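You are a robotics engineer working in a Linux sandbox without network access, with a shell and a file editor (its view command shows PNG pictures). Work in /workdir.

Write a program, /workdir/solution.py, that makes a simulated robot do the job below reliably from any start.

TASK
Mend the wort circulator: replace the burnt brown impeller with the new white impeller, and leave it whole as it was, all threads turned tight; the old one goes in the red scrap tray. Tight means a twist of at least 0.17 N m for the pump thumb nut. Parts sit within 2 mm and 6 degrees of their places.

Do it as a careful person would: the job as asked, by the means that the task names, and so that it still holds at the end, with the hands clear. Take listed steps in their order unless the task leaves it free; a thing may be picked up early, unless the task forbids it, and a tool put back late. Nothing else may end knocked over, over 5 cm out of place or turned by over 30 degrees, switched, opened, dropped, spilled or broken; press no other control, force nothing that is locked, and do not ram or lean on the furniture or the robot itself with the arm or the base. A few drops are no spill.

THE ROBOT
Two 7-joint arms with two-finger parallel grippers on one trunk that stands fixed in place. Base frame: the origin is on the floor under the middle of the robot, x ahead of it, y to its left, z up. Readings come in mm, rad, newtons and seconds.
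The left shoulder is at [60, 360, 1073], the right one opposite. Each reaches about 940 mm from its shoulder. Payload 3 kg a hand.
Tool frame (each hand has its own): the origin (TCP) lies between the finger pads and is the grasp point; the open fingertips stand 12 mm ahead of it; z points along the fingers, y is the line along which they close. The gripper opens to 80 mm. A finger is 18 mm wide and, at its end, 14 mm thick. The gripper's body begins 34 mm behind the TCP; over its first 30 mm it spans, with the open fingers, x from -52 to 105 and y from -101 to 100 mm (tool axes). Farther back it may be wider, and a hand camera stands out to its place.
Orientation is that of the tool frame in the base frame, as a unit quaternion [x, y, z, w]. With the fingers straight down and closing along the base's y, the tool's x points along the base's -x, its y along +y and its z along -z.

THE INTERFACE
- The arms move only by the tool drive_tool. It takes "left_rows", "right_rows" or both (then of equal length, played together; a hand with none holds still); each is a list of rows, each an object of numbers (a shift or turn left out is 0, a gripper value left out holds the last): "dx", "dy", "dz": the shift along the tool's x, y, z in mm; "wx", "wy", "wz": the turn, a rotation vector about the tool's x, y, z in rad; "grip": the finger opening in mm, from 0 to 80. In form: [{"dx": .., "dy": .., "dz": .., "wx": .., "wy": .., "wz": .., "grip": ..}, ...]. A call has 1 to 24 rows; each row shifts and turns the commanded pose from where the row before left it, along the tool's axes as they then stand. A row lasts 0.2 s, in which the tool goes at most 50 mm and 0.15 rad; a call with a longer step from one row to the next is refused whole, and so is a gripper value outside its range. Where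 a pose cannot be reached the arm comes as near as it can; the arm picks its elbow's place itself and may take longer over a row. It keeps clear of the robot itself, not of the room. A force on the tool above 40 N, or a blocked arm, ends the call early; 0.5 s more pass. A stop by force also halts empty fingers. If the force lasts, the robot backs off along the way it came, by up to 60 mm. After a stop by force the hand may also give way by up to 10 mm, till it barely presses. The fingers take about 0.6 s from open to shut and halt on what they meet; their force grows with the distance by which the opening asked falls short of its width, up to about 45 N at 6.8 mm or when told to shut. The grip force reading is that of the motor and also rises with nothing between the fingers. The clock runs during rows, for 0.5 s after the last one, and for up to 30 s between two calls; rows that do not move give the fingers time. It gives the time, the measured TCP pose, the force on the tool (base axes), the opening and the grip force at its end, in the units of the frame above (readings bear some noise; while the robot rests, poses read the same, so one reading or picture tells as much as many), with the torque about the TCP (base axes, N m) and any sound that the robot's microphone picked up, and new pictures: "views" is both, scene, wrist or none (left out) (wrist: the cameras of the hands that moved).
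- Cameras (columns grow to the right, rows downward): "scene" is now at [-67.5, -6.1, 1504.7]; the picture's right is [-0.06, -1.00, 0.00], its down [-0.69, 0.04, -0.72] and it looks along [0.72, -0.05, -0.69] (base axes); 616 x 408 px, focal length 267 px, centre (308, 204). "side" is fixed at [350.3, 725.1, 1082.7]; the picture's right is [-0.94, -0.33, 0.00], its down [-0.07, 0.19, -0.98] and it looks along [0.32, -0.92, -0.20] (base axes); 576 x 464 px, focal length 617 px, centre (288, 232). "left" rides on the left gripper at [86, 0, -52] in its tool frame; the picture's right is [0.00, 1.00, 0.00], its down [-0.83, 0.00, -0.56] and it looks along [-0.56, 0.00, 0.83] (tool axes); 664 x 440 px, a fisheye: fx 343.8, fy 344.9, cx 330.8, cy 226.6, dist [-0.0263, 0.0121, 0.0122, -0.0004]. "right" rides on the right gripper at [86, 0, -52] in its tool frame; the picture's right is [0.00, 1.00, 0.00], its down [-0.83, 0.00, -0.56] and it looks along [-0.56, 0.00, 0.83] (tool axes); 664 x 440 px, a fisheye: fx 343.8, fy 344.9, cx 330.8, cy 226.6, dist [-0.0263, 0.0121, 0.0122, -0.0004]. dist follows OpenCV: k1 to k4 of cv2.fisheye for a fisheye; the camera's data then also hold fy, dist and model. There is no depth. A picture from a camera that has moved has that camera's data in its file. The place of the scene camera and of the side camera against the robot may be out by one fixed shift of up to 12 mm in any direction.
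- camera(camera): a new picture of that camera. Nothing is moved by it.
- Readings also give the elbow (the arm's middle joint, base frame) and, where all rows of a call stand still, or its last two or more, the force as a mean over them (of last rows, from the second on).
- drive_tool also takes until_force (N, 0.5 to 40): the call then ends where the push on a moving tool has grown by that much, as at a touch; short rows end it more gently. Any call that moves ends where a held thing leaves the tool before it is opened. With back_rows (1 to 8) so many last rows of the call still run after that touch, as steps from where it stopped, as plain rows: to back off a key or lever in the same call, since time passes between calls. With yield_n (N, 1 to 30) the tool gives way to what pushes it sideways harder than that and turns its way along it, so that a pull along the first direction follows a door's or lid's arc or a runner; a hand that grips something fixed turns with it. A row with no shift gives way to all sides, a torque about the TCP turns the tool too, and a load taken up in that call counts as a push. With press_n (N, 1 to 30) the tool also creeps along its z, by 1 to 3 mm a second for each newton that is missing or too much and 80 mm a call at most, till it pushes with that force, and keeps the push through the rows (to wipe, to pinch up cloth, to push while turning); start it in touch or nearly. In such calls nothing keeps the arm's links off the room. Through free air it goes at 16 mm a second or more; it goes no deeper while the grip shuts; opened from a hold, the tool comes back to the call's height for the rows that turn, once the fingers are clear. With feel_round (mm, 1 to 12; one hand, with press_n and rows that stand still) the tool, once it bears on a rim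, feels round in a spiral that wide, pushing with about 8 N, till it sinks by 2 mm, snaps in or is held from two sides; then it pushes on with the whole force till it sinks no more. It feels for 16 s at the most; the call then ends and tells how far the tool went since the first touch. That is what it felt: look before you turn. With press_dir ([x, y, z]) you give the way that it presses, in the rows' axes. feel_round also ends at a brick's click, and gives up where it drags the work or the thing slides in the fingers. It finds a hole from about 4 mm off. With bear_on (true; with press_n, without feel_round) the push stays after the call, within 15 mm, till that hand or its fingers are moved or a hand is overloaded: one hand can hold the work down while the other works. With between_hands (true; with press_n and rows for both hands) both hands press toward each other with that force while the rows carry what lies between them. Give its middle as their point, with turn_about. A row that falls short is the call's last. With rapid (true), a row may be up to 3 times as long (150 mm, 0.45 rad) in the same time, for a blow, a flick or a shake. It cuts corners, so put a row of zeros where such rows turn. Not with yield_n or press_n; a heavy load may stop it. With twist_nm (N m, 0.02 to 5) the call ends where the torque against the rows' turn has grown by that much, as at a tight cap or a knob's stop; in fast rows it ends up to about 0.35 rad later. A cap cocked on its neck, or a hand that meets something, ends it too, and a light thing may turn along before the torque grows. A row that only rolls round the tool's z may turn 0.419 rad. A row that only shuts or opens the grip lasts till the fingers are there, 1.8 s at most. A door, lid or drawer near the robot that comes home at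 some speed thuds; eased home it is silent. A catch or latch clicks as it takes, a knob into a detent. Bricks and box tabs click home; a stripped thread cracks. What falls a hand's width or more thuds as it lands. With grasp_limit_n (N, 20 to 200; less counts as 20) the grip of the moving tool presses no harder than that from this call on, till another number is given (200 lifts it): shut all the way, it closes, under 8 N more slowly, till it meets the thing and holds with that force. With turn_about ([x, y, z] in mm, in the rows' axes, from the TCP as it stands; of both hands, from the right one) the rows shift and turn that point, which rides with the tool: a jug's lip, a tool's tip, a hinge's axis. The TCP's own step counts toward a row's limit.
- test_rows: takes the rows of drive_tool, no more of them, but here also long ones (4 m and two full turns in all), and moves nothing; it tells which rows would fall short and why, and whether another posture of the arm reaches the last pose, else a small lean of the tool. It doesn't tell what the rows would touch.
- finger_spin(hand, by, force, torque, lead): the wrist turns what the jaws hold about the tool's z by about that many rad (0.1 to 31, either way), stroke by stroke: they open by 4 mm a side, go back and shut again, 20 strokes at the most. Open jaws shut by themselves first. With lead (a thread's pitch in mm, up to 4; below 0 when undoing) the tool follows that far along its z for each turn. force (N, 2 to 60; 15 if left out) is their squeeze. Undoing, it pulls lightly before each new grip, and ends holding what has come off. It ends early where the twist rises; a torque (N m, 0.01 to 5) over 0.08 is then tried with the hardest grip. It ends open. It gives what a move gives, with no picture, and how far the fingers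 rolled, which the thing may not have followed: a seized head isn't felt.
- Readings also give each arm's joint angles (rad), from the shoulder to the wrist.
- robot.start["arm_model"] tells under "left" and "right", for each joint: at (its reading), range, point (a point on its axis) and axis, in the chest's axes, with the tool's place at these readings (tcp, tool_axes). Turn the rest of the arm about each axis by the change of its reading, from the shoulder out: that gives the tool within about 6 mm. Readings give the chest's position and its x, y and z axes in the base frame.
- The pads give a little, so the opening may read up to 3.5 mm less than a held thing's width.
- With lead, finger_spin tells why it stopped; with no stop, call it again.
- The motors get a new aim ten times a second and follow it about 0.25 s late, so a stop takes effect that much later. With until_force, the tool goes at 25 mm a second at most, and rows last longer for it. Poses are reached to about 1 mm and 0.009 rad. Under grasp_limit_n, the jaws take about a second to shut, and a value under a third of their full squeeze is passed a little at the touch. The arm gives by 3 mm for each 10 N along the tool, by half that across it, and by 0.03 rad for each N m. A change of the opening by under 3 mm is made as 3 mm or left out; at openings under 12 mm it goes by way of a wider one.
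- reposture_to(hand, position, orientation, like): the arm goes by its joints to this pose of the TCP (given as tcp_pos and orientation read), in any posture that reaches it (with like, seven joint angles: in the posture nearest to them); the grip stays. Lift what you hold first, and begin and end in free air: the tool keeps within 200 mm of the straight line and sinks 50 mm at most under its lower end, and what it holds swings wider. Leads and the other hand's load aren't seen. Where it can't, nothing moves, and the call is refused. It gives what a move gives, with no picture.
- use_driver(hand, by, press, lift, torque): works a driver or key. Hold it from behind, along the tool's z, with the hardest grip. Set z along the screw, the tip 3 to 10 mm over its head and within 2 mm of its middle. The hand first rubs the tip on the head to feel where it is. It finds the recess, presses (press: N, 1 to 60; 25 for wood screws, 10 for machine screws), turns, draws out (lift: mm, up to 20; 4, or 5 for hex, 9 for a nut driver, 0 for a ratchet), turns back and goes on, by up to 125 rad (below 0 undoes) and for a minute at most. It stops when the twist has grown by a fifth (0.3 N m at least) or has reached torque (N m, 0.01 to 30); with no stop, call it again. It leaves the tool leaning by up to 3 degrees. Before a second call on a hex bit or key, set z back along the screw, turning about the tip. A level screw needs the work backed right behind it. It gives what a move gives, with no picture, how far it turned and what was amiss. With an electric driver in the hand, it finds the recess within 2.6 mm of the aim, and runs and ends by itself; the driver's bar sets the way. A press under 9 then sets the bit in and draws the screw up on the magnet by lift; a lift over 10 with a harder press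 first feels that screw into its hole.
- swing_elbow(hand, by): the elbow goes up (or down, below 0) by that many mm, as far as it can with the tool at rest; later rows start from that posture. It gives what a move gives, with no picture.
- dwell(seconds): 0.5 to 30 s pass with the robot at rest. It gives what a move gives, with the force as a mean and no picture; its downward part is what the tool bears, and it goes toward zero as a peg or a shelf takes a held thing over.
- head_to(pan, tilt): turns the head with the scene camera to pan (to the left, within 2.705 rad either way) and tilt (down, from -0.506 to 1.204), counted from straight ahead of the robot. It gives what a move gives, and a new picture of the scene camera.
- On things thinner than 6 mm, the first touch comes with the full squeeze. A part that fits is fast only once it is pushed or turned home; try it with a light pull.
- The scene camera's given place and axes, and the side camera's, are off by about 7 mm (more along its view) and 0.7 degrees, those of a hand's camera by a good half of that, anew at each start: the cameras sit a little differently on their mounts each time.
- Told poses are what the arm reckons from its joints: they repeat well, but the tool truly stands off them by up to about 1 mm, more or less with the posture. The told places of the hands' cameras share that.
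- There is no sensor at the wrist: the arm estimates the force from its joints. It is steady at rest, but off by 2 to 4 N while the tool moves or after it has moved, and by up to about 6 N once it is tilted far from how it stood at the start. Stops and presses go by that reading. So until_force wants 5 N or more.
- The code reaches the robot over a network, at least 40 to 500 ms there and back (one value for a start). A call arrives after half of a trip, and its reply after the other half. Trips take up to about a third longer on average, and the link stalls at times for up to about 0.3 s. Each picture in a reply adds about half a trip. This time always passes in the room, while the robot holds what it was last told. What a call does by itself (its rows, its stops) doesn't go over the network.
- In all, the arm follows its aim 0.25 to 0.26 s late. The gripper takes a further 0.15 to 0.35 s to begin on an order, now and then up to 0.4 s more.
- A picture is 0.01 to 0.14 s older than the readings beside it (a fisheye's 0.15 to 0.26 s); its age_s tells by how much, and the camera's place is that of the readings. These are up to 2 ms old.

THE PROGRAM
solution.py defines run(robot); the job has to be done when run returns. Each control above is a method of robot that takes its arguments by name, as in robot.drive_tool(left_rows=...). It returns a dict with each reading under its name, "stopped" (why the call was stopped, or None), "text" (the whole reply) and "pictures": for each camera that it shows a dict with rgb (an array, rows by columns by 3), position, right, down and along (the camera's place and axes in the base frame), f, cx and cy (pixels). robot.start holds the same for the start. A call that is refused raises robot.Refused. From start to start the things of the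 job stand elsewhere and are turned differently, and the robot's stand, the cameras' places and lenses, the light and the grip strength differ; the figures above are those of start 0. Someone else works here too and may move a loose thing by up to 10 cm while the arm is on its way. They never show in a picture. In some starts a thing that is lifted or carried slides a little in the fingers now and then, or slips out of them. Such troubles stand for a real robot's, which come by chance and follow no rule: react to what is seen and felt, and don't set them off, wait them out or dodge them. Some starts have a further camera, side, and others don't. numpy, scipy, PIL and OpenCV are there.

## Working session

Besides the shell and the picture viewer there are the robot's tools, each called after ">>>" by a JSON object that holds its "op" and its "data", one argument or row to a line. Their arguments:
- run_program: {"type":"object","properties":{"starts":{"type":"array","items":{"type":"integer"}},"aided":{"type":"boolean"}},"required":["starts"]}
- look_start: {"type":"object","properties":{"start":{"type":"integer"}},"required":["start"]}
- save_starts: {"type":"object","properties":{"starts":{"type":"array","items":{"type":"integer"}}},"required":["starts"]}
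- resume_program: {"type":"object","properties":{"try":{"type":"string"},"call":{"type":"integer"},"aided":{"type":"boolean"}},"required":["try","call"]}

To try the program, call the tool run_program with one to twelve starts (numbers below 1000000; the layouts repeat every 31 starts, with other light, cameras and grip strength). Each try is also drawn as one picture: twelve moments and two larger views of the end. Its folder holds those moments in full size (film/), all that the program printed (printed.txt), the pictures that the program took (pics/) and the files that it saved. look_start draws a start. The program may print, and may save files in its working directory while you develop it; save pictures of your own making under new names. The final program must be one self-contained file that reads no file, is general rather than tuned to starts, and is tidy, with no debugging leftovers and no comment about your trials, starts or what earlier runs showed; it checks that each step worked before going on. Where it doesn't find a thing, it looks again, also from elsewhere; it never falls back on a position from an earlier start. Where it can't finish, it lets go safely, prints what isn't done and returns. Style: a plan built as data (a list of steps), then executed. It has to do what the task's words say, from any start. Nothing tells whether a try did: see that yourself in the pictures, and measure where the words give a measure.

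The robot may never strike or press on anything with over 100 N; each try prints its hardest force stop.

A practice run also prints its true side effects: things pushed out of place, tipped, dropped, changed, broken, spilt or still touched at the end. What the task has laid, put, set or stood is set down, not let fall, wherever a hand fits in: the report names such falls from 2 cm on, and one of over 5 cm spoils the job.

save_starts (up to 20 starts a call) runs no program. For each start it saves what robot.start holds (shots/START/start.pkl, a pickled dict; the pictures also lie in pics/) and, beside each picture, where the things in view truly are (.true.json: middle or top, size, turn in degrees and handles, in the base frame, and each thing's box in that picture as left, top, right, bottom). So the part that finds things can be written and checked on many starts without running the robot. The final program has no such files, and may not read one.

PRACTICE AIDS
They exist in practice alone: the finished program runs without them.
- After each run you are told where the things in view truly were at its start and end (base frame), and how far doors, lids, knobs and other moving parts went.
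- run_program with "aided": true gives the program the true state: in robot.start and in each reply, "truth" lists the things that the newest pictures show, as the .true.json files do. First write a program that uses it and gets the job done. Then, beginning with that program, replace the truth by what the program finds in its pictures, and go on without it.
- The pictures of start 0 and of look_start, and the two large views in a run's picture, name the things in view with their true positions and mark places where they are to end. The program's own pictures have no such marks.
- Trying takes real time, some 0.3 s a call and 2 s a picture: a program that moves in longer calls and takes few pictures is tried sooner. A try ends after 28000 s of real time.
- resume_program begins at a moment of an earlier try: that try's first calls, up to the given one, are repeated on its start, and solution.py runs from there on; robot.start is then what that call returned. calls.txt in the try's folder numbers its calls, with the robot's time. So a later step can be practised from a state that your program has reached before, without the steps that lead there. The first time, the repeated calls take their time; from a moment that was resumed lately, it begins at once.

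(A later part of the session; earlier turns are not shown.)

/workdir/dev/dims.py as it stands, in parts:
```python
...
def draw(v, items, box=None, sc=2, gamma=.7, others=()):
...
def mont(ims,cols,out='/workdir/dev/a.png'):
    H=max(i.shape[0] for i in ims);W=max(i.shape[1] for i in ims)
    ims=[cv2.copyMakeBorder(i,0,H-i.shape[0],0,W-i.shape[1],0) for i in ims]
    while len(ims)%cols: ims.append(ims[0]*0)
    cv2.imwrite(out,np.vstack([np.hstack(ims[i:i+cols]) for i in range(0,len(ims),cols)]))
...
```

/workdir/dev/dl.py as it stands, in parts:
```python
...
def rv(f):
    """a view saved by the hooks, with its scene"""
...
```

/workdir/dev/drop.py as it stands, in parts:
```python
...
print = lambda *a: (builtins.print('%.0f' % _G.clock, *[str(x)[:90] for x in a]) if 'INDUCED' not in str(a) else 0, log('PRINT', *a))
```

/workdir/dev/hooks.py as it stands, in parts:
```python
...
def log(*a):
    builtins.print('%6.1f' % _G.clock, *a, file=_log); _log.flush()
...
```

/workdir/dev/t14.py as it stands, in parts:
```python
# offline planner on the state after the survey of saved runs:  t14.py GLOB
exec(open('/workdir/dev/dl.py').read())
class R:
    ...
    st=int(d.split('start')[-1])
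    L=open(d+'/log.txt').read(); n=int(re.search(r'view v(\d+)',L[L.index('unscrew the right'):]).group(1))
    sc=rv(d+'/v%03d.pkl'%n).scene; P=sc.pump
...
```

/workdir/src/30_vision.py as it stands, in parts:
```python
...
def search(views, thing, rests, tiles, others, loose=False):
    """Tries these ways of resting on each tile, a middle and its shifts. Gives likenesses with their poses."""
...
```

>>> {"op": "run_program", "data": {
  "starts": [0,3,5,24,25,26,27,28,29,30,16,20],
  "aided": true
}}

```text
start 0: the program ran to its end; ended at 446 s after 120 calls; force stops 0; side effects: wp nut0 on the floor; picture: runs/027_start0/film.png
truly, at the start (base frame, mm): white impeller middle [676.0, -152.0, 773.0], turned 129.0 degrees; steel pump head middle [681.0, 0.0, 837.0], turned -90.0 degrees; pump thumb nut middle [695.0, 52.0, 825.0], turned -90.0 degrees; pump thumb nut middle [695.0, -52.0, 825.0], turned -90.0 degrees; red scrap tray top [658.0, 152.0, 749.0], turned -3.0 degrees; red scrap tray middle [658.0, 152.0, 760.0], turned -3.0 degrees
truly, at the end (base frame, mm): white impeller middle [676.0, -152.0, 773.0], turned 129.0 degrees; steel pump head middle [681.0, 0.0, 837.0], turned -90.0 degrees; pump thumb nut middle [926.0, -355.0, 8.0], turned -104.0 degrees; pump thumb nut middle [713.0, -187.0, 753.0], turned -83.0 degrees; red scrap tray top [658.0, 152.0, 749.0], turned -3.0 degrees
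446 Stopped: the left nut is nowhere to be seen. Not done: set the left nut aside; set the head aside; put the old impeller in the tray; fit the new

start 3: the program ran to its end; ended at 453 s after 122 calls; force stops 0; side effects: none; picture: runs/027_start3/film.png
truly, at the start (base frame, mm): white impeller middle [686.0, -221.0, 773.0], turned -169.0 degrees; steel pump head middle [731.0, 0.0, 837.0], turned -90.0 degrees; pump thumb nut middle [745.0, 52.0, 825.0], turned -90.0 degrees; pump thumb nut middle [745.0, -52.0, 825.0], turned -90.0 degrees; red scrap tray top [807.0, 148.0, 749.0], turned -125.0 degrees; red scrap tray middle [807.0, 148.0, 760.0], turned -125.0 degrees; leaflet middle [941.0, -202.0, 878.0], turned -97.0 degrees
truly, at the end (base frame, mm): white impeller middle [686.0, -221.0, 773.0], turned -169.0 degrees; steel pump head middle [731.0, 0.0, 837.0], turned -90.0 degrees; pump thumb nut middle [770.0, 105.0, 757.0], turned -30.0 degrees; pump thumb nut middle [706.0, -132.0, 753.0], turned 1.0 degrees; red scrap tray top [812.0, 154.0, 749.0], turned -127.0 degrees
212 set the right nut aside: the right nut slipped out of the fingers
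391 set the left nut aside: no hand can get at the left nut
399 set the left nut aside: no hand can get at the left nut
408 set the left nut aside: no hand can get at the left nut
416 set the left nut aside: no hand can get at the left nut
425 set the left nut aside: no hand can get at the left nut
435 set the left nut aside: no hand can get at the left nut
446 set the left nut aside: no hand can get at the left nut
453 Stopped: no hand can get at the left nut. Not done: set the left nut aside; set the head aside; put the old impeller in the tray; fit the new

start 5: the program ran to its end; ended at 547 s after 131 calls; force stops 0; side effects: none; picture: runs/027_start5/film.png
truly, at the start (base frame, mm): white impeller middle [543.0, -557.0, 773.0], turned -73.0 degrees; steel pump head middle [517.0, -446.0, 837.0], turned -135.0 degrees; pump thumb nut middle [564.0, -419.0, 825.0], turned -135.0 degrees; pump thumb nut middle [490.0, -493.0, 825.0], turned -135.0 degrees; red scrap tray top [589.0, -285.0, 749.0], turned -109.0 degrees
truly, at the end (base frame, mm): white impeller middle [543.0, -557.0, 773.0], turned -73.0 degrees; steel pump head middle [458.0, -501.0, 827.0], turned -140.0 degrees; pump thumb nut middle [601.0, -390.0, 753.0], turned -2.0 degrees; pump thumb nut middle [446.0, -527.0, 757.0], turned 155.0 degrees; burnt brown impeller middle [527.0, -456.0, 809.0], turned -135.0 degrees; red scrap tray top [589.0, -285.0, 749.0], turned -109.0 degrees; red scrap tray middle [589.0, -285.0, 760.0], turned -109.0 degrees
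548 Stopped: the head is nowhere to be seen. Not done: set the head aside; put the old impeller in the tray; fit the new impeller; put the head b

start 24: the program ran to its end; ended at 554 s after 136 calls; force stops 0; side effects: wp head on the floor; picture: runs/027_start24/film.png
truly, at the start (base frame, mm): white impeller middle [565.0, -328.0, 773.0], turned 92.0 degrees; steel pump head middle [681.0, -100.0, 837.0], turned -90.0 degrees; pump thumb nut middle [695.0, -48.0, 825.0], turned -90.0 degrees; pump thumb nut middle [695.0, -152.0, 825.0], turned -90.0 degrees; red scrap tray top [676.0, 61.0, 749.0], turned -76.0 degrees; red scrap tray middle [676.0, 61.0, 760.0], turned -76.0 degrees; clamp carton middle [890.0, 200.0, 760.0], turned -96.0 degrees; washer carton middle [905.0, 115.0, 756.0], turned -82.0 degrees
truly, at the end (base frame, mm): white impeller middle [565.0, -328.0, 773.0], turned 92.0 degrees; steel pump head middle [470.0, -252.0, 20.0], turned -107.0 degrees; pump thumb nut middle [623.0, 168.0, 753.0], turned 0.0 degrees; pump thumb nut middle [655.0, -249.0, 753.0], turned -18.0 degrees; burnt brown impeller middle [695.0, -100.0, 809.0], turned -91.0 degrees; red scrap tray top [676.0, 61.0, 749.0], turned -76.0 degrees
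554 Stopped: the head is nowhere to be seen. Not done: set the head aside; put the old impeller in the tray; fit the new impeller; put the head b

start 25: the program ran to its end; ended at 282 s after 93 calls; force stops 0; side effects: none; picture: runs/027_start25/film.png
truly, at the start (base frame, mm): white impeller middle [694.0, -177.0, 773.0], turned 22.0 degrees; steel pump head middle [731.0, 0.0, 837.0], turned -90.0 degrees; pump thumb nut middle [745.0, 52.0, 825.0], turned -90.0 degrees; pump thumb nut middle [745.0, -52.0, 825.0], turned -90.0 degrees; red scrap tray top [699.0, 143.0, 749.0], turned 26.0 degrees; red scrap tray middle [699.0, 143.0, 760.0], turned 26.0 degrees
truly, at the end (base frame, mm): white impeller middle [694.0, -177.0, 773.0], turned 22.0 degrees; steel pump head middle [731.0, 0.0, 837.0], turned -90.0 degrees; pump thumb nut middle [745.0, 52.0, 825.0], turned -90.0 degrees; pump thumb nut middle [812.0, -61.0, 753.0], turned -116.0 degrees; red scrap tray top [699.0, 143.0, 749.0], turned 26.0 degrees
232 set the right nut aside: no hand can get at the right nut
240 set the right nut aside: no hand can get at the right nut
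247 set the right nut aside: no hand can get at the right nut
254 set the right nut aside: no hand can get at the right nut
262 set the right nut aside: no hand can get at the right nut
269 set the right nut aside: no hand can get at the right nut
276 set the right nut aside: no hand can get at the right nut
282 Stopped: no hand can get at the right nut. Not done: set the right nut aside; unscrew the left nut; set the left nut aside; set the head aside;

start 26: the program ran to its end; ended at 322 s after 95 calls; force stops 0; side effects: none; picture: runs/027_start26/film.png
truly, at the start (base frame, mm): white impeller middle [741.0, 118.0, 773.0], turned 54.0 degrees; steel pump head middle [681.0, 0.0, 837.0], turned -90.0 degrees; pump thumb nut middle [695.0, 52.0, 825.0], turned -90.0 degrees; pump thumb nut middle [695.0, -52.0, 825.0], turned -90.0 degrees; red scrap tray top [743.0, 251.0, 749.0], turned -73.0 degrees; red scrap tray middle [743.0, 251.0, 760.0], turned -73.0 degrees
truly, at the end (base frame, mm): white impeller middle [741.0, 118.0, 773.0], turned 54.0 degrees; steel pump head middle [681.0, 0.0, 837.0], turned -90.0 degrees; pump thumb nut middle [695.0, 52.0, 825.0], turned -90.0 degrees; pump thumb nut middle [750.0, -67.0, 753.0], turned -32.0 degrees; red scrap tray top [743.0, 251.0, 749.0], turned -73.0 degrees
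237 set the right nut aside: no hand can get at the right nut
252 set the right nut aside: no hand can get at the right nut
264 set the right nut aside: no hand can get at the right nut
277 set the right nut aside: no hand can get at the right nut
289 set the right nut aside: no hand can get at the right nut
302 set the right nut aside: no hand can get at the right nut
316 set the right nut aside: no hand can get at the right nut
322 Stopped: no hand can get at the right nut. Not done: set the right nut aside; unscrew the left nut; set the left nut aside; set the head aside;

start 27: the program ran to its end; ended at 596 s after 323 calls; force stops 0; side effects: none; picture: runs/027_start27/film.png
truly, at the start (base frame, mm): white impeller middle [456.0, -348.0, 773.0], turned 149.0 degrees; steel pump head middle [552.0, -411.0, 837.0], turned -135.0 degrees; pump thumb nut middle [599.0, -384.0, 825.0], turned -135.0 degrees; pump thumb nut middle [525.0, -457.0, 825.0], turned -135.0 degrees; red scrap tray top [685.0, -232.0, 749.0], turned -115.0 degrees; leaflet middle [560.0, -711.0, 878.0], turned -132.0 degrees; red scrap tray middle [685.0, -232.0, 760.0], turned -115.0 degrees
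truly, at the end (base frame, mm): white impeller middle [456.0, -348.0, 773.0], turned 149.0 degrees; steel pump head middle [552.0, -411.0, 837.0], turned -135.0 degrees; pump thumb nut middle [599.0, -384.0, 825.0], turned -135.0 degrees; pump thumb nut middle [550.0, -492.0, 756.0], turned -178.0 degrees; red scrap tray top [685.0, -232.0, 749.0], turned -115.0 degrees
247 set the right nut aside: no hand can get at the right nut
311 set the right nut aside: no hand can get at the right nut
380 set the right nut aside: no hand can get at the right nut
436 set the right nut aside: no hand can get at the right nut
489 set the right nut aside: the right nut slipped out of the fingers
539 set the right nut aside: no hand can get at the right nut
589 set the right nut aside: the right nut slipped out of the fingers
596 Stopped: the right nut slipped out of the fingers. Not done: set the right nut aside; unscrew the left nut; set the left nut aside; set the head aside;

start 28: the program ran to its end; ended at 926 s after 277 calls; force stops 0; side effects: wp head on the floor; picture: runs/027_start28/film.png
truly, at the start (base frame, mm): white impeller middle [756.0, -185.0, 773.0], turned -152.0 degrees; steel pump head middle [731.0, -50.0, 837.0], turned -90.0 degrees; pump thumb nut middle [745.0, 2.0, 825.0], turned -90.0 degrees; pump thumb nut middle [745.0, -102.0, 825.0], turned -90.0 degrees; red scrap tray top [746.0, 163.0, 749.0], turned -117.0 degrees; red scrap tray middle [746.0, 163.0, 760.0], turned -117.0 degrees
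truly, at the end (base frame, mm): 
926 Stopped: the head is nowhere to be seen. Not done: put the head back; put the right nut on its stud; put the left nut on its stud; tighten th

start 29: the program ran to its end; ended at 1425 s after 927 calls; force stops 0; side effects: none; picture: runs/027_start29/film.png
truly, at the start (base frame, mm): white impeller middle [817.0, -274.0, 773.0], turned 48.0 degrees; steel pump head middle [781.0, -100.0, 837.0], turned -90.0 degrees; pump thumb nut middle [795.0, -48.0, 825.0], turned -90.0 degrees; pump thumb nut middle [795.0, -152.0, 825.0], turned -90.0 degrees; red scrap tray top [849.0, 153.0, 749.0], turned -105.0 degrees; red scrap tray middle [849.0, 153.0, 760.0], turned -105.0 degrees
truly, at the end (base frame, mm): white impeller middle [795.0, -100.0, 809.0], turned 161.0 degrees; steel pump head middle [781.0, -100.0, 837.0], turned -91.0 degrees; pump thumb nut middle [795.0, -48.0, 825.0], turned 116.0 degrees; pump thumb nut middle [795.0, -152.0, 825.0], turned -48.0 degrees; burnt brown impeller middle [846.0, 153.0, 777.0], turned 8.0 degrees; red scrap tray top [849.0, 153.0, 749.0], turned -105.0 degrees
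1425 Done: the new impeller is in, the pump is whole and tight, and the old impeller is in the

start 30: the program ran to its end; ended at 780 s after 257 calls; force stops 0; side effects: wp worn was dropped, not set down; picture: runs/027_start30/film.png
truly, at the start (base frame, mm): white impeller middle [640.0, -291.0, 773.0], turned -81.0 degrees; steel pump head middle [731.0, -50.0, 837.0], turned -90.0 degrees; pump thumb nut middle [745.0, 2.0, 825.0], turned -90.0 degrees; pump thumb nut middle [745.0, -102.0, 825.0], turned -90.0 degrees; red scrap tray top [745.0, 123.0, 749.0], turned -97.0 degrees; red scrap tray middle [745.0, 123.0, 760.0], turned -97.0 degrees
truly, at the end (base frame, mm): white impeller middle [640.0, -291.0, 773.0], turned -81.0 degrees; steel pump head middle [733.0, -371.0, 765.0], turned 24.0 degrees; pump thumb nut middle [736.0, -245.0, 753.0], turned -19.0 degrees; pump thumb nut middle [716.0, -172.0, 753.0], turned -26.0 degrees; burnt brown impeller middle [764.0, 25.0, 768.0], turned 51.0 degrees; red scrap tray top [746.0, 124.0, 749.0], turned -97.0 degrees
673 put the old impeller in the tray: no hand can get at the old impeller
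705 put the old impeller in the tray: no hand can get at the old impeller
718 put the old impeller in the tray: no hand can get at the old impeller
731 put the old impeller in the tray: no hand can get at the old impeller
745 put the old impeller in the tray: no hand can get at the old impeller
758 put the old impeller in the tray: no hand can get at the old impeller
772 put the old impeller in the tray: no hand can get at the old impeller
780 Stopped: no hand can get at the old impeller. Not done: put the old impeller in the tray; fit the new impeller; put the head back; put the right n

start 16: the program ran to its end; ended at 291 s after 81 calls; force stops 0; side effects: wp nut1 on the floor; picture: runs/027_start16/film.png
truly, at the start (base frame, mm): white impeller middle [344.0, -514.0, 773.0], turned -102.0 degrees; steel pump head middle [552.0, -411.0, 837.0], turned -135.0 degrees; pump thumb nut middle [599.0, -384.0, 825.0], turned -135.0 degrees; pump thumb nut middle [525.0, -458.0, 825.0], turned -135.0 degrees; red scrap tray top [761.0, -257.0, 749.0], turned -153.0 degrees; leaflet middle [557.0, -709.0, 878.0], turned -130.0 degrees
truly, at the end (base frame, mm): 
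291 Stopped: the right nut is nowhere to be seen. Not done: set the right nut aside; unscrew the left nut; set the left nut aside; set the head aside;

start 20: the program ran to its end; ended at 707 s after 200 calls; force stops 0; side effects: none; picture: runs/027_start20/film.png
truly, at the start (base frame, mm): white impeller middle [713.0, -295.0, 773.0], turned -141.0 degrees; steel pump head middle [681.0, -100.0, 837.0], turned -90.0 degrees; pump thumb nut middle [695.0, -48.0, 825.0], turned -90.0 degrees; pump thumb nut middle [695.0, -152.0, 825.0], turned -90.0 degrees; red scrap tray top [633.0, 163.0, 749.0], turned -103.0 degrees; red scrap tray middle [633.0, 163.0, 760.0], turned -103.0 degrees; clamp carton middle [890.0, 200.0, 760.0], turned -96.0 degrees; washer carton middle [905.0, 115.0, 756.0], turned -82.0 degrees; cleaning powder tub middle [980.0, 45.0, 782.0], turned -90.0 degrees; seal pot middle [990.0, 130.0, 767.0], turned -90.0 degrees; grease tin middle [975.0, 210.0, 762.0], turned -90.0 degrees
truly, at the end (base frame, mm): white impeller middle [701.0, -76.0, 832.0], turned 177.0 degrees; steel pump head middle [681.0, 27.0, 771.0], turned -27.0 degrees; pump thumb nut middle [772.0, 52.0, 753.0], turned -125.0 degrees; pump thumb nut middle [624.0, -248.0, 753.0], turned -54.0 degrees; burnt brown impeller middle [633.0, 167.0, 772.0], turned 150.0 degrees; red scrap tray top [634.0, 168.0, 749.0], turned -108.0 degrees
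707 Stopped: the new impeller is nowhere to be seen. Not done: fit the new impeller; put the head back; put the right nut on its stud; put the left nut o
```

```bash
cd /workdir; for d in runs/027_start*; do echo "## $d"; grep -E "INDUCED|slipped|confirm|seek| plan .*\('|carry|Stopped" $d/log.txt | awk '/INDUCED|slipped/{p=7} p>0{print; p--}' | sed 's/  */ /g; s/array//g' | cut -c1-175 | awk '!seen[substr($0,7,45)]++'; done | grep -v "plan.*OnPump\|plan.*InTray" | head -150
```

```text
## runs/027_start0
 216.3 PRINT set the right nut aside: INDUCED drop of the right nut [ -38.2 -210.4 83.1] yaw26.8 tilt19.3
 217.1 confirm right nut False [0 0 0 0] [ -38.2 -210.4 83.1] yaw26.8 tilt19.3 | err [-57.4 -25.2 82.5] true yaw -83.0 tilt 180 0.2s
 222.9 seek right nut True [79 79 64 63] [ 17. -186.5 16. ] yaw179.6 tilt180.0 | err [-0. 0.3 -0.2] true yaw -83.0 tilt 180 3.9s
 390.6 PRINT set the left nut aside: INDUCED drop of the left nut [ -49.7 -221.9 125.2] yaw21.5 tilt5.4
 392.4 confirm left nut False [0 0 0 0] [ -49.7 -221.9 125.2] yaw21.5 tilt5.4 | err [-65.8 -35.3 125. ] true yaw -83.0 tilt 180 0.2s
 397.7 seek left nut False [63 62 57 51] [ -49.7 -221.9 125.2] yaw21.5 tilt5.4 | err [-65.8 -35.3 125. ] true yaw -83.0 tilt 180 3.6s
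 406.6 seek left nut False [38 0 0 0] [ -49.7 -221.9 125.2] yaw21.5 tilt5.4 | err [-65.8 -35.3 125. ] true yaw -83.0 tilt 180 10.2s
 427.2 seek left nut False [33 23 0 0] [ -49.7 -221.9 125.2] yaw21.5 tilt5.4 | err [-65.8 -35.3 125. ] true yaw -83.0 tilt 180 15.2s
 445.9 PRINT Stopped: the left nut is nowhere to be seen. Not done: set the left nut aside; set the head aside; put the old impeller in the tray; fit the new impeller; put the
## runs/027_start16
 224.1 PRINT set the right nut aside: INDUCED drop of the right nut [ -4.7 -84.5 96.6] yaw60.5 tilt15.2
 226.4 confirm right nut False [0 0 0 0] [ -4.7 -84.5 96.6] yaw60.5 tilt15.2 0.3s
 234.3 seek right nut False [72 39 37 31] [ -4.7 -84.5 96.6] yaw60.5 tilt15.2 6.4s
 249.3 seek right nut False [37 36 35 34] [ -4.7 -84.5 96.6] yaw60.5 tilt15.2 11.3s
 271.5 seek right nut False [34 29 29 27] [ -4.7 -84.5 96.6] yaw60.5 tilt15.2 15.1s
 290.7 PRINT Stopped: the right nut is nowhere to be seen. Not done: set the right nut aside; unscrew the left nut; set the left nut aside; set the head aside; put the old imp
## runs/027_start20
 410.2 PRINT set the left nut aside: INDUCED drop of the left nut [ 25.3 133. 78.4] yaw33.4 tilt12.8
 411.2 confirm left nut False [0 0 0 0] [ 25.3 133. 78.4] yaw33.4 tilt12.8 | err [-53.4 -19.8 77.9] true yaw -125.0 tilt 180 0.2s
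 418.4 seek left nut True [78 78 69 69] [ 78.1 152.1 16. ] yaw179.8 tilt180.0 | err [ 0.9 0.3 -0.3] true yaw -125.0 tilt 180 5.5s
 418.4 plan head OnTable (0, 0) ('right', '[ 0. 0. 108.] y-15 l0 r-0.0', 'grip', ([-0., 0., 42.])) 2.1s
 432.4 confirm head True [75 74] [-0.1 0.1 66. ] yaw0.0 tilt0.1 | err [ 0.1 0.1 -0.3] true yaw -90.0 tilt 0 0.1s
 447.8 carry head OnTable [ -8. 140. 0.] yaw60.0 tilt0.0
 492.4 PRINT put the old impeller in the tray: INDUCED drop of the old impeller [-43.6 135.5 105.8] yaw31.2 tilt12.4
 494.8 confirm old impeller False [0 0 0 0] [-43.6 135.5 105.8] yaw31.2 tilt12.4 | err [111.4 -55.4 109.9] true yaw 154.0 tilt 73 0.5s
 502.7 seek old impeller True [62 62 29 28] [-138.7 218.8 14.6] yaw-115.7 tilt73.3 | err [-0.6 0.3 -0.6] true yaw 154.0 tilt 73 11.1s
 518.5 confirm old impeller True [75 75 75 55] [-137.4 219.9 14.5] yaw64.1 tilt73.4 | err [ 0.5 1.3 -0.8] true yaw 154.0 tilt 73 1.5s
 533.3 confirm tray True [71] [-59.2 268.5 0.2] yaw72.4 tilt0.4 | err [ 1.3 0.5 -0.1] true yaw -108.0 tilt 0 0.0s
 577.4 PRINT fit the new impeller: INDUCED drop of the new impeller [ 3.5 -38.8 104.2] yaw12.1 tilt0.2
 579.6 confirm new impeller False [ 4 5 42 38] [ 3.5 -38.8 104.2] yaw12.1 tilt0.2 | err [ -2.2 -62.9 45. ] true yaw 177.0 tilt 62 3.3s
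 585.9 confirm new impeller False [20 24 38 31] [ 3.5 -38.8 104.2] yaw12.1 tilt0.2 | err [ -2.2 -62.9 45. ] true yaw 177.0 tilt 62 3.4s
 592.2 seek new impeller False [29 29 29 28] [ 3.5 -38.8 104.2] yaw12.1 tilt0.2 | err [ -2.2 -62.9 45. ] true yaw 177.0 tilt 62 37.3s
 631.1 seek new impeller False [36 35 35 35] [ 3.5 -38.8 104.2] yaw12.1 tilt0.2 | err [ -2.2 -62.9 45. ] true yaw 177.0 tilt 62 66.5s
 672.1 seek new impeller False [52 48 27 26] [ 3.5 -38.8 104.2] yaw12.1 tilt0.2 | err [ -2.2 -62.9 45. ] true yaw 177.0 tilt 62 83.4s
 707.1 PRINT Stopped: the new impeller is nowhere to be seen. Not done: fit the new impeller; put the head back; put the right nut on its stud; put the left nut on its stud; t
## runs/027_start24
 420.7 PRINT set the head aside: INDUCED drop of the head [ -0.3 -9.7 101.4] yaw-0.5 tilt0.1
 421.5 confirm head False [ 7 17 29 29] [ -0.3 -9.7 101.4] yaw-0.5 tilt0.1 | err [ 7. 0.8 13.4] true yaw -91.0 tilt 14 8.8s
 432.6 confirm head False [ 6 7 21 20] [ -0.3 -9.7 101.4] yaw-0.5 tilt0.1 | err [216. 154.8 851.4] true yaw -107.0 tilt 135 11.0s
 445.6 seek head False [24 22 21 20] [ -0.3 -9.7 101.4] yaw-0.5 tilt0.1 | err [211. 142.8 852.4] true yaw -107.0 tilt 133 379.0s
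 481.5 seek head False [29 28 28 28] [ -0.3 -9.7 101.4] yaw-0.5 tilt0.1 | err [211. 142.8 852.4] true yaw -107.0 tilt 133 666.0s
 520.5 seek head False [26 25 18 17] [ -0.3 -9.7 101.4] yaw-0.5 tilt0.1 | err [211. 142.8 852.4] true yaw -107.0 tilt 133 779.4s
 553.8 PRINT Stopped: the head is nowhere to be seen. Not done: set the head aside; put the old impeller in the tray; fit the new impeller; put the head back; put the right nu
## runs/027_start25
 213.9 PRINT set the right nut aside: INDUCED drop of the right nut [ -0.3 -119.9 90.4] yaw41.9 tilt9.1
 215.9 confirm right nut False [0 0 0 0] [ -0.3 -119.9 90.4] yaw41.9 tilt9.1 | err [-68.2 -60.2 90.6] true yaw -116.0 tilt 180 0.2s
 221.7 seek right nut True [72 70 58 56] [ 66.8 -61.8 16. ] yaw-179.9 tilt180.0 | err [-0. -1.3 0.3] true yaw -116.0 tilt 180 6.0s
 232.0 confirm right nut True [57 55 57 54] [ 67.2 -62. 16. ] yaw-179.9 tilt180.0 | err [ 0.3 -1.5 0.3] true yaw -116.0 tilt 180 0.9s
 234.1 confirm right nut True [56 56 56 52] [ 67.2 -62. 16. ] yaw-179.9 tilt180.0 | err [ 0.3 -1.5 0.3] true yaw -116.0 tilt 180 0.8s
 239.6 confirm right nut True [58 57 57 51] [ 67.2 -62. 16. ] yaw-179.9 tilt180.0 | err [ 0.3 -1.5 0.3] true yaw -116.0 tilt 180 0.8s
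## runs/027_start26
 210.4 PRINT set the right nut aside: INDUCED drop of the right nut [-12.5 -93.2 90.9] yaw46.9 tilt14.3
 212.2 confirm right nut False [0 0 0 0] [-12.5 -93.2 90.9] yaw46.9 tilt14.3 | err [-69.2 -28. 90.1] true yaw -32.0 tilt 0 0.2s
 216.1 confirm right nut False [ 0 0 31 26] [-12.5 -93.2 90.9] yaw46.9 tilt14.3 | err [-69.2 -28. 90.1] true yaw -32.0 tilt 0 1.1s
 219.2 seek right nut True [67 67 67 65] [ 55.1 -67.1 0. ] yaw0.1 tilt0.0 | err [-0.1 -0.6 -0.6] true yaw -32.0 tilt 0 7.7s
 236.9 confirm right nut True [45 0 27 0] [ 55. -67.1 0. ] yaw0.1 tilt0.0 | err [-0.2 -0.6 -0.6] true yaw -32.0 tilt 0 0.4s
 238.4 confirm right nut False [44 0 45 0] [ 55. -67.1 0. ] yaw0.1 tilt0.0 | err [-0.2 -0.6 -0.6] true yaw -32.0 tilt 0 0.3s
 240.9 confirm right nut True [69 75 69 53] [ 54.9 -66.8 -0. ] yaw0.1 tilt0.0 | err [-0.3 -0.4 -0.6] true yaw -32.0 tilt 0 0.8s
## runs/027_start27
 211.0 PRINT set the right nut aside: INDUCED drop of the right nut [ -8.3 -95.8 95.4] yaw48.6 tilt21.5
 211.7 confirm right nut False [0 0 0 0] [ -8.3 -95.8 95.4] yaw48.6 tilt21.5 | err [-64. 9.7 91.9] true yaw -178.0 tilt 163 0.2s
 215.8 confirm right nut False [ 0 0 14 4] [ -8.3 -95.8 95.4] yaw48.6 tilt21.5 | err [-64. 9.7 91.9] true yaw -178.0 tilt 163 0.4s
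 218.1 seek right nut True [68 60 53 52] [ 45.4 -52.7 6.5] yaw-143.9 tilt54.2 | err [0.9 3.6 0.3] true yaw -178.0 tilt 163 6.1s
 229.2 confirm right nut False [0 0 0 0] [ 45.4 -52.7 6.5] yaw-143.9 tilt54.2 | err [0.9 3.6 0.3] true yaw -178.0 tilt 163 0.3s
 233.8 seek right nut False [42 27 26 24] [ 45.4 -52.7 6.5] yaw-143.9 tilt54.2 | err [0.9 3.6 0.3] true yaw -178.0 tilt 163 6.0s
 488.6 PRINT set the right nut aside: the right nut slipped out of the fingers
 490.7 confirm right nut False [ 0 0 24 23] [ -1.4 51.8 125.6] yaw119.9 tilt178.1 | err [-1.4 1.9 37.7] true yaw -135.0 tilt 0 1.2s
 496.9 confirm right nut False [ 0 0 59 57] [ -1.4 51.8 125.6] yaw119.9 tilt178.1 | err [-1.4 1.9 37.7] true yaw -135.0 tilt 0 1.4s
 500.2 seek right nut False [38 36 26 23] [ -1.4 51.8 125.6] yaw119.9 tilt178.1 | err [-1.4 1.9 37.7] true yaw -135.0 tilt 0 7.0s
 515.2 seek right nut True [51 49 47 46] [ 48.8 -58. 11.4] yaw-174.9 tilt89.9 | err [-0.1 1.6 0.6] true yaw -178.0 tilt 163 12.0s
 534.0 confirm right nut False [0 0 0 0] [ 48.8 -58. 11.4] yaw-174.9 tilt89.9 | err [-0.1 1.6 0.6] true yaw -178.0 tilt 163 0.3s
 595.6 PRINT Stopped: the right nut slipped out of the fingers. Not done: set the right nut aside; unscrew the left nut; set the left nut aside; set the head aside; put the ol
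## runs/027_start28
 220.4 PRINT set the right nut aside: INDUCED drop of the right nut [ -38.3 -164.3 81.1] yaw24.8 tilt14.9
 222.7 confirm right nut False [0 0 0 0] [ -38.3 -164.3 81.1] yaw24.8 tilt14.9 0.2s
 228.9 seek right nut True [74 62 61 51] [-101.9 -198. 16. ] yaw180.0 tilt180.0 3.5s
 396.7 PRINT set the left nut aside: INDUCED drop of the left nut [-63.7 118.9 90.1] yaw-9.8 tilt14.4
 397.6 confirm left nut False [0 0 0 0] [-63.7 118.9 90.1] yaw-9.8 tilt14.4 0.2s
 403.5 seek left nut True [75 75 63 62] [ 8.3 105.5 16. ] yaw180.0 tilt180.0 4.1s
 403.5 plan head OnTable (0, 0) ('right', '[ 0. 0. 108.] y15 l-0 r-0.0', 'grip', ([-0., -0., 42.])) 1.9s
 415.6 confirm head True [73 72] [-0.2 0.1 66. ] yaw-0.0 tilt0.0 0.1s
 428.6 PRINT set the head aside: INDUCED drop of the head [ -2.2 -78.5 101.5] yaw-4.0 tilt0.3
 429.5 confirm head False [ 6 10 25 21] [ -2.2 -78.5 101.5] yaw-4.0 tilt0.3 16.5s
 448.5 confirm head False [13 15 24 24] [ -2.2 -78.5 101.5] yaw-4.0 tilt0.3 17.4s
 468.2 seek head False [43 43 40 39] [ -2.2 -78.5 101.5] yaw-4.0 tilt0.3 389.6s
 506.2 seek head True [49 45 41 39] [ -93.5 -145.4 40. ] yaw-32.1 tilt123.7 642.6s
 544.0 confirm old impeller True [49 52] [ 0. -0.3 35.8] yaw15.0 tilt0.0 0.1s
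 559.2 PRINT put the old impeller in the tray: INDUCED drop of the old impeller [ -4.3 120.3 106. ] yaw24.0 tilt0.1
 561.4 confirm old impeller False [0 0 0 0] [ -4.3 120.3 106. ] yaw24.0 tilt0.1 0.4s
 568.2 seek old impeller True [57 57 28 23] [-55.5 34.5 13.8] yaw-145.8 tilt71.6 9.7s
 583.7 confirm old impeller True [69 69 68 50] [-53.9 36.2 13.2] yaw34.7 tilt71.8 1.4s
 601.3 confirm tray False [10] [ 1.1 215. 0.1] yaw63.0 tilt0.4 0.0s
 785.8 PRINT put the head back: INDUCED drop of the head [-19.9 -4.1 137.4] yaw14.3 tilt18.0
 787.8 confirm head False [ 5 7 22 21] [-19.9 -4.1 137.4] yaw14.3 tilt18.0 11.0s
 802.6 confirm head False [ 7 7 28 26] [-19.9 -4.1 137.4] yaw14.3 tilt18.0 10.6s
 815.8 seek head False [23 22 22 22] [-19.9 -4.1 137.4] yaw14.3 tilt18.0 304.4s
 852.4 seek head False [26 25 25 25] [-19.9 -4.1 137.4] yaw14.3 tilt18.0 563.9s
 892.1 seek head False [31 21 21 20] [-19.9 -4.1 137.4] yaw14.3 tilt18.0 672.8s
 926.1 PRINT Stopped: the head is nowhere to be seen. Not done: put the head back; put the right nut on its stud; put the left nut on its stud; tighten the right nut; tighten 
## runs/027_start29
 213.8 PRINT set the right nut aside: INDUCED drop of the right nut [-17.8 -74.3 98.5] yaw58.5 tilt22.3
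 214.8 confirm right nut False [0 0 0 0] [-17.8 -74.3 98.5] yaw58.5 tilt22.3 | err [-18.9 82.8 93.3] true yaw -51.0 tilt 90 0.3s
 221.6 seek right nut False [72 71 66 62] [-17.8 -74.3 98.5] yaw58.5 tilt22.3 | err [-18.9 82.8 93.3] true yaw -51.0 tilt 90 6.2s
 233.9 seek right nut True [64 54 49 48] [ -4.6 -158.2 11.5] yaw40.0 tilt90.0 | err [-0.7 1.5 -1.1] true yaw -51.0 tilt 90 10.7s
 233.9 plan right nut OnTable (90, 0) ('right', '[ -3.1 -147.6 18.7] y-50 l-12 r-0.0', 'grip', ([ 7.2, -7.1, 8. ])) 1.2s
 253.9 confirm right nut True [65 64 39 36] [ -5.3 -158.9 12.3] yaw38.3 tilt91.6 | err [-1.2 0.6 -0.6] true yaw -51.0 tilt 90 0.8s
 563.0 PRINT put the old impeller in the tray: INDUCED drop of the old impeller [ 33.9 157.7 106. ] yaw-1.9 tilt0.1
 565.0 confirm old impeller True [ 0 0 63 42] [ 33.1 157.7 -0.1] yaw-0.3 tilt0.0 | err [ 0.3 -0.6 -0.8] true yaw -62.0 tilt 0 1.4s
 570.7 confirm old impeller True [69 70 69 29] [ 33.8 157. -0.4] yaw-45.3 tilt0.0 | err [ 0.9 -1.2 -1.1] true yaw -62.0 tilt 0 1.5s
 584.7 confirm tray True [62] [ 54.8 254.5 -0.3] yaw75.4 tilt0.5 | err [-0.6 1.5 -1. ] true yaw -105.0 tilt 0 0.0s
 585.9 carry old impeller InTray [ 53.8 254.8 3.9] yaw30.0 tilt0.0
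 597.6 confirm old impeller True [66 65 43 32] [ 53. 253.8 3.7] yaw30.0 tilt0.0 | err [ 0.7 0.7 -1. ] true yaw 8.0 tilt 0 1.2s
 623.9 PRINT fit the new impeller: INDUCED drop of the new impeller [ 20.7 -88.1 104.1] yaw-1.3 tilt10.3
 624.7 confirm new impeller False [13 12 50 23] [ 20.7 -88.1 104.1] yaw-1.3 tilt10.3 | err [ 8.2 54.7 108. ] true yaw 70.0 tilt 72 3.2s
 630.4 confirm new impeller False [12 12 52 22] [ 20.7 -88.1 104.1] yaw-1.3 tilt10.3 | err [ 8.2 54.7 108. ] true yaw 70.0 tilt 72 3.0s
 635.5 seek new impeller True [62 37 35 34] [ -4.2 -119.2 13.7] yaw-63.9 tilt71.2 | err [ 0.2 -0.4 -0.9] true yaw 70.0 tilt 72 33.6s
 671.4 confirm new impeller True [50 51 48 23] [ -5. -119. 14.1] yaw-63.2 tilt73.1 | err [-0.2 -0.3 -1.4] true yaw 70.0 tilt 72 1.4s
 693.6 carry new impeller OnPump [ 0.4 -0.5 36.3] yaw0.1 tilt0.2
 850.9 PRINT put the right nut on its stud: INDUCED drop of the right nut [-23.5 -82.3 97. ] yaw-53.2 tilt20.6
 851.8 confirm right nut False [0 0 0 0] [-23.5 -82.3 97. ] yaw-53.2 tilt20.6 | err [-26.7 41.4 95.8] true yaw -8.0 tilt 180 0.3s
 859.0 seek right nut True [77 77 66 66] [ 1.3 -121.8 16. ] yaw179.7 tilt180.0 | err [-0. -0.3 -0.7] true yaw -8.0 tilt 180 4.6s
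 875.6 confirm right nut True [68 69 66 35] [ 0.9 -121.8 15.9] yaw-120.3 tilt180.0 | err [-0.4 -0.2 -0.7] true yaw -8.0 tilt 180 0.9s
 895.8 carry right nut OnTable [ -51.1 -172.5 16.4] yaw120.0 tilt110.0
 959.1 PRINT put the left nut on its stud: INDUCED drop of the left nut [-52.3 115.6 85. ] yaw25.2 tilt0.2
 959.9 confirm left nut True [ 0 0 82 46] [-52.4 115.4 -0. ] yaw-0.3 tilt0.0 | err [ 0. -0.4 -0.7] true yaw 2.0 tilt 0 0.7s
 967.8 confirm left nut True [82 83 82 40] [-52.1 115.2 -0. ] yaw-45.3 tilt0.0 | err [ 0.3 -0.5 -0.7] true yaw 2.0 tilt 0 0.8s
 984.8 carry left nut OnPump [ 0.5 53.1 72.3] yaw90.0 tilt0.0
 991.9 confirm left nut True [72 73] [ 0.2 52. 78.3] yaw90.0 tilt0.0 | err [-0.1 -0.4 -0.4] true yaw 137.0 tilt 0 0.1s
1419.5 confirm old impeller True [60 56 54 46] [ 51.4 255.7 3.7] yaw30.0 tilt0.0 | err [-0.9 2.5 -1. ] true yaw 8.0 tilt 0 1.4s
## runs/027_start3
 212.4 PRINT set the right nut aside: the right nut slipped out of the fingers
 214.7 confirm right nut True [ 0 0 82 43] [ -39.4 -132.2 -0. ] yaw-0.0 tilt0.0 | err [-0.6 0.4 0.1] true yaw 1.0 tilt 0 0.6s
 374.4 PRINT set the left nut aside: INDUCED drop of the left nut [-26.1 80.4 92.5] yaw51.1 tilt7.2
 375.2 confirm left nut False [0 0 0 0] [-26.1 80.4 92.5] yaw51.1 tilt7.2 | err [-52.1 -24.7 88.6] true yaw -30.0 tilt 90 0.3s
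 381.6 seek left nut True [58 49 49 49] [ 28.2 112.3 12.1] yaw61.8 tilt90.6 | err [-1. 1. 0.1] true yaw -30.0 tilt 90 4.4s
 390.7 confirm left nut True [51 48 56 53] [ 28.2 112.2 11.9] yaw61.6 tilt90.2 | err [-0.9 0.8 0. ] true yaw -30.0 tilt 90 0.8s
 392.7 confirm left nut True [51 49 52 52] [ 28.3 112.2 11.8] yaw-122.1 tilt90.0 | err [-0.8 0.8 -0.1] true yaw -30.0 tilt 90 0.8s
 399.4 confirm left nut True [50 50 51 48] [ 28.4 112.1 11.6] yaw-118.0 tilt89.8 | err [-0.7 0.8 -0.2] true yaw -30.0 tilt 90 0.8s
## runs/027_start30
 214.9 PRINT set the right nut aside: INDUCED drop of the right nut [ -28.6 -122. 83.4] yaw29.3 tilt0.3
 215.7 confirm right nut True [ 0 0 74 40] [ -28.7 -122. -0. ] yaw0.2 tilt0.0 | err [ 0.2 -0.3 0.5] true yaw -26.0 tilt 0 0.7s
 379.0 carry left nut OnTable [ -8. -196. 0.] yaw0.0 tilt0.0
 390.8 confirm left nut True [76 76 76 39] [ -8.3 -194.9 -0. ] yaw0.0 tilt0.0 | err [ 0.4 -0.3 0.5] true yaw -19.0 tilt 0 0.6s
 390.8 plan head OnTable (0, 0) ('right', '[ 0. 0. 108.] y-0 l0 r-0.0', 'grip', ([-0., 0., 42.])) 1.9s
 397.9 confirm head True [67 66] [-0. 0.1 66. ] yaw0.1 tilt0.0 | err [ 0.2 -0.3 0.5] true yaw -90.0 tilt 0 0.1s
 413.1 PRINT set the head aside: INDUCED drop of the head [ -2.6 -87.8 102.7] yaw0.1 tilt0.0
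 414.0 confirm head False [ 7 11 20 19] [ -2.6 -87.8 102.7] yaw0.1 tilt0.0 | err [ 83.4 -29.2 109.2] true yaw 10.0 tilt 133 15.2s
 431.5 confirm head False [10 14 33 25] [ -2.6 -87.8 102.7] yaw0.1 tilt0.0 | err [ 83.4 -29.2 109.2] true yaw 10.0 tilt 133 16.4s
 450.2 seek head True [61 61 61 38] [-116. -57.5 45.3] yaw-101.4 tilt133.4 | err [-0.1 0. 1. ] true yaw 10.0 tilt 133 369.6s
```

```bash
cd /workdir; cat > dev/slips.py <<'EOF'
import glob,re,sys
for d in sorted(glob.glob('/workdir/runs/0[2-9]*')):
    try: L=open(d+'/log.txt').read().split('\n')
    except: continue
    for i,l in enumerate(L):
        if 'slipped out' in l and 'Stopped' not in l:
            j=max(k for k in range(i) if "'until_force': 30" in L[k] or "'until_force': 8" in L[k])
            m=lambda s:re.search(r'\[([^\]]*)\] y',s).group(1).split()
            k=max(k for k in range(i) if ' #' in L[k])
            nxt=[x for x in L[i:i+25] if re.search('(confirm|seek) .* True',x)]
            n=re.search(r'\] \[([^\]]*)\] yaw\S+ (tilt\S+)',nxt[0]).groups() if nxt else None
            print(d[-11:],l.split('PRINT')[1].split(':')[0][:30].ljust(30),'from',*m(L[j]),'at',*m(L[k]),'->',n and (n[0].split(),n[1]))
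EOF
python3 dev/slips.py; grep -B6 -A4 "head slipped" runs/026_start10/log.txt | sed 's/  */ /g' | cut -c1-200 | head -14
```

```text
/020_start3  set the right nut aside       from -0.6 -51.8 114.6 at -59.9 -120.2 81.1 -> (['-4.8', '-138.2', '-0.1'], 'tilt0.0')
023_start10  put the old impeller in the t from 0.6 -0.3 134.9 at 0.6 -0.3 134.9 -> (['1.7', '0.4', '36.'], 'tilt1.7')
023_start10  fit the new impeller          from -90.4 -214.6 64.5 at -73.6 -175.8 160.8 -> (['78.9', '-261.', '47.6'], 'tilt138.7')
023_start13  put the head back             from -19.7 -360.3 50.1 at -9.7 -186.2 145.2 -> (['-41.7', '-212.5', '-0.1'], 'tilt0.1')
023_start13  put the left nut on its stud  from -81. 120.3 23.6 at -77.2 117.2 107.5 -> (['-79.4', '120.3', '-0.'], 'tilt0.0')
/023_start2  set the head aside            from 0. 1.3 140.9 at 0. 1.3 140.9 -> (['-0.1', '1.', '66.5'], 'tilt0.3')
/023_start2  put the right nut on its stud from 21. -220.3 22.8 at 14.2 -171. 92.7 -> (['17.4', '-196.3', '-0.'], 'tilt0.0')
/023_start9  set the right nut aside       from 0.1 -51.8 113.8 at -40. -160.1 65.4 -> (['-40.4', '-159.8', '-0.'], 'tilt0.0')
026_start10  set the head aside            from -0.3 -0.3 141.3 at -0.3 -0.3 141.3 -> (['0.', '1.1', '66.4'], 'tilt0.2')
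026_start10  set the head aside            from -0.1 0.4 140.6 at -0.1 0.4 140.6 -> (['0.2', '1.', '66.3'], 'tilt0.1')
026_start10  put the left nut on its stud  from -70.9 156.4 23.1 at -70.8 156. 66.2 -> (['-87.9', '127.2', '16.'], 'tilt180.0')
026_start16  put the left nut on its stud  from 8.6 140.3 23.3 at 8.5 140.4 62.5 -> (['-0.9', '137.3', '12.2'], 'tilt90.2')
026_start17  set the head aside            from -0.9 -0.1 142.1 at -2.1 -57.3 145.1 -> None
026_start21  put the left nut on its stud  from -71.3 140.4 22.8 at -70.9 140.5 94.3 -> (['-46.5', '97.2', '16.'], 'tilt180.0')
026_start22  put the head back             from -90. -269.7 50.8 at -89.9 -269.8 89. -> (['-89.6', '-269.8', '0.2'], 'tilt0.1')
027_start27  set the right nut aside       from -3.6 58.3 89.4 at -4.9 57.6 120.6 -> (['48.8', '-58.', '11.4'], 'tilt89.9')
027_start27  set the right nut aside       from -4.2 59.3 88.7 at -4.3 58.1 121.3 -> None
/027_start3  set the right nut aside       from 0.3 -53. 114.2 at -39.5 -132.3 81.1 -> (['-39.4', '-132.2', '-0.'], 'tilt0.0')
 391.3 confirm head True [71 73] [-0.4 0.1 66.3] yaw-0.1 tilt0.1 | err [ 0.1 -0.5 1.4] true yaw -90.0 tilt 0 0.1s
 392.3 #107 r 1 [ -0.9 -0.7 158.1] y0 l0 r-0.0 F [1.8 0.9 1. ] Tz -0.02 o 42.8 0.1 
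 394.9 #108 r 10 {'until_force': 7.0} [ -1.2 -0.5 108.4] y0 l0 r-0.0 F [ 2.1 -0.2 3.5] Tz 0.07 o 42.8 0.2 
 395.8 #109 r 2 [ -0.9 0. 108.3] y0 l0 r-0.0 F [1.4 1. 2.8] Tz 0.01 o 42.8 0.1 
 397.2 #110 r 2 [ -1. -0.2 108.1] y-0 l0 r-0.0 F [0.5 0.8 3.3] Tz -0.01 o 27.0 44.7 
 399.5 #111 r 9 {'until_force': 30} [ -0.3 -0.3 141.3] y-0 l0 r-0.0 F [0.1 1.2 1.4] Tz -0.1 o 18.8 0.0 
 399.5 PRINT set the head aside: the head slipped out of the fingers
 400.7 #112 r 1 [ -0.4 -0.3 141.2] y-0 l0 r-0.0 F [0.4 1.2 1.5] Tz -0.09 o 32.5 0.0 
 401.4 view v017 right [ -0.4 -0.3 141.1] y-0 l0 r-0.0
 401.4 confirm head True [ 8 9 72 72] [ 0. 1.1 66.4] yaw0.7 tilt0.2 | err [0.4 0.3 1.4] true yaw -89.0 tilt 0 1.8s
 401.4 plan head OnTable 0 ('right', '[ -0.1 1.1 108.4] y1 l-0 r0.0', 'grip', array([ 0., 0., 42.])) 0.8s
--
 407.1 confirm head True [73 73 73 73] [-0.1 0.8 66.3] yaw0.6 tilt0.1 | err [0.2 0.1 1.4] true yaw -89.0 tilt 0 1.8s
 409.8 #119 r 1 [ -1.3 0.7 158.3] y1 l-0 r0.1 F [ 0.5 -0.3 1.3] Tz -0.03 o 43.5 0.0 
```

```bash
cd /workdir; cat > /tmp/q.py <<'EOF'
exec(open('/workdir/dev/dl.py').read())
ims=[]
for st,n in ((25,-1),(26,-1),(27,13),(3,-1),(30,-1),(20,-7),(5,-7),(24,-8),(28,None)):
    fs=sorted(glob.glob('runs/027_start%d/v*.pkl'%st))
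    if n is None:
        L=open('runs/027_start28/log.txt').read(); n=int(re.findall(r'view v(\d+)',L[L.index('INDUCED drop of the head'):])[2])
    v=rv(fs[n]); a=draw(v,[],None,1)[20:400,100:560].copy(); cv2.putText(a,'%d %s'%(st,fs[n][-8:]),(5,25),0,.8,(0,255,255),2); ims.append(a)
mont(ims,3)
EOF
python3 /tmp/q.py
```

```text
(no output)
```

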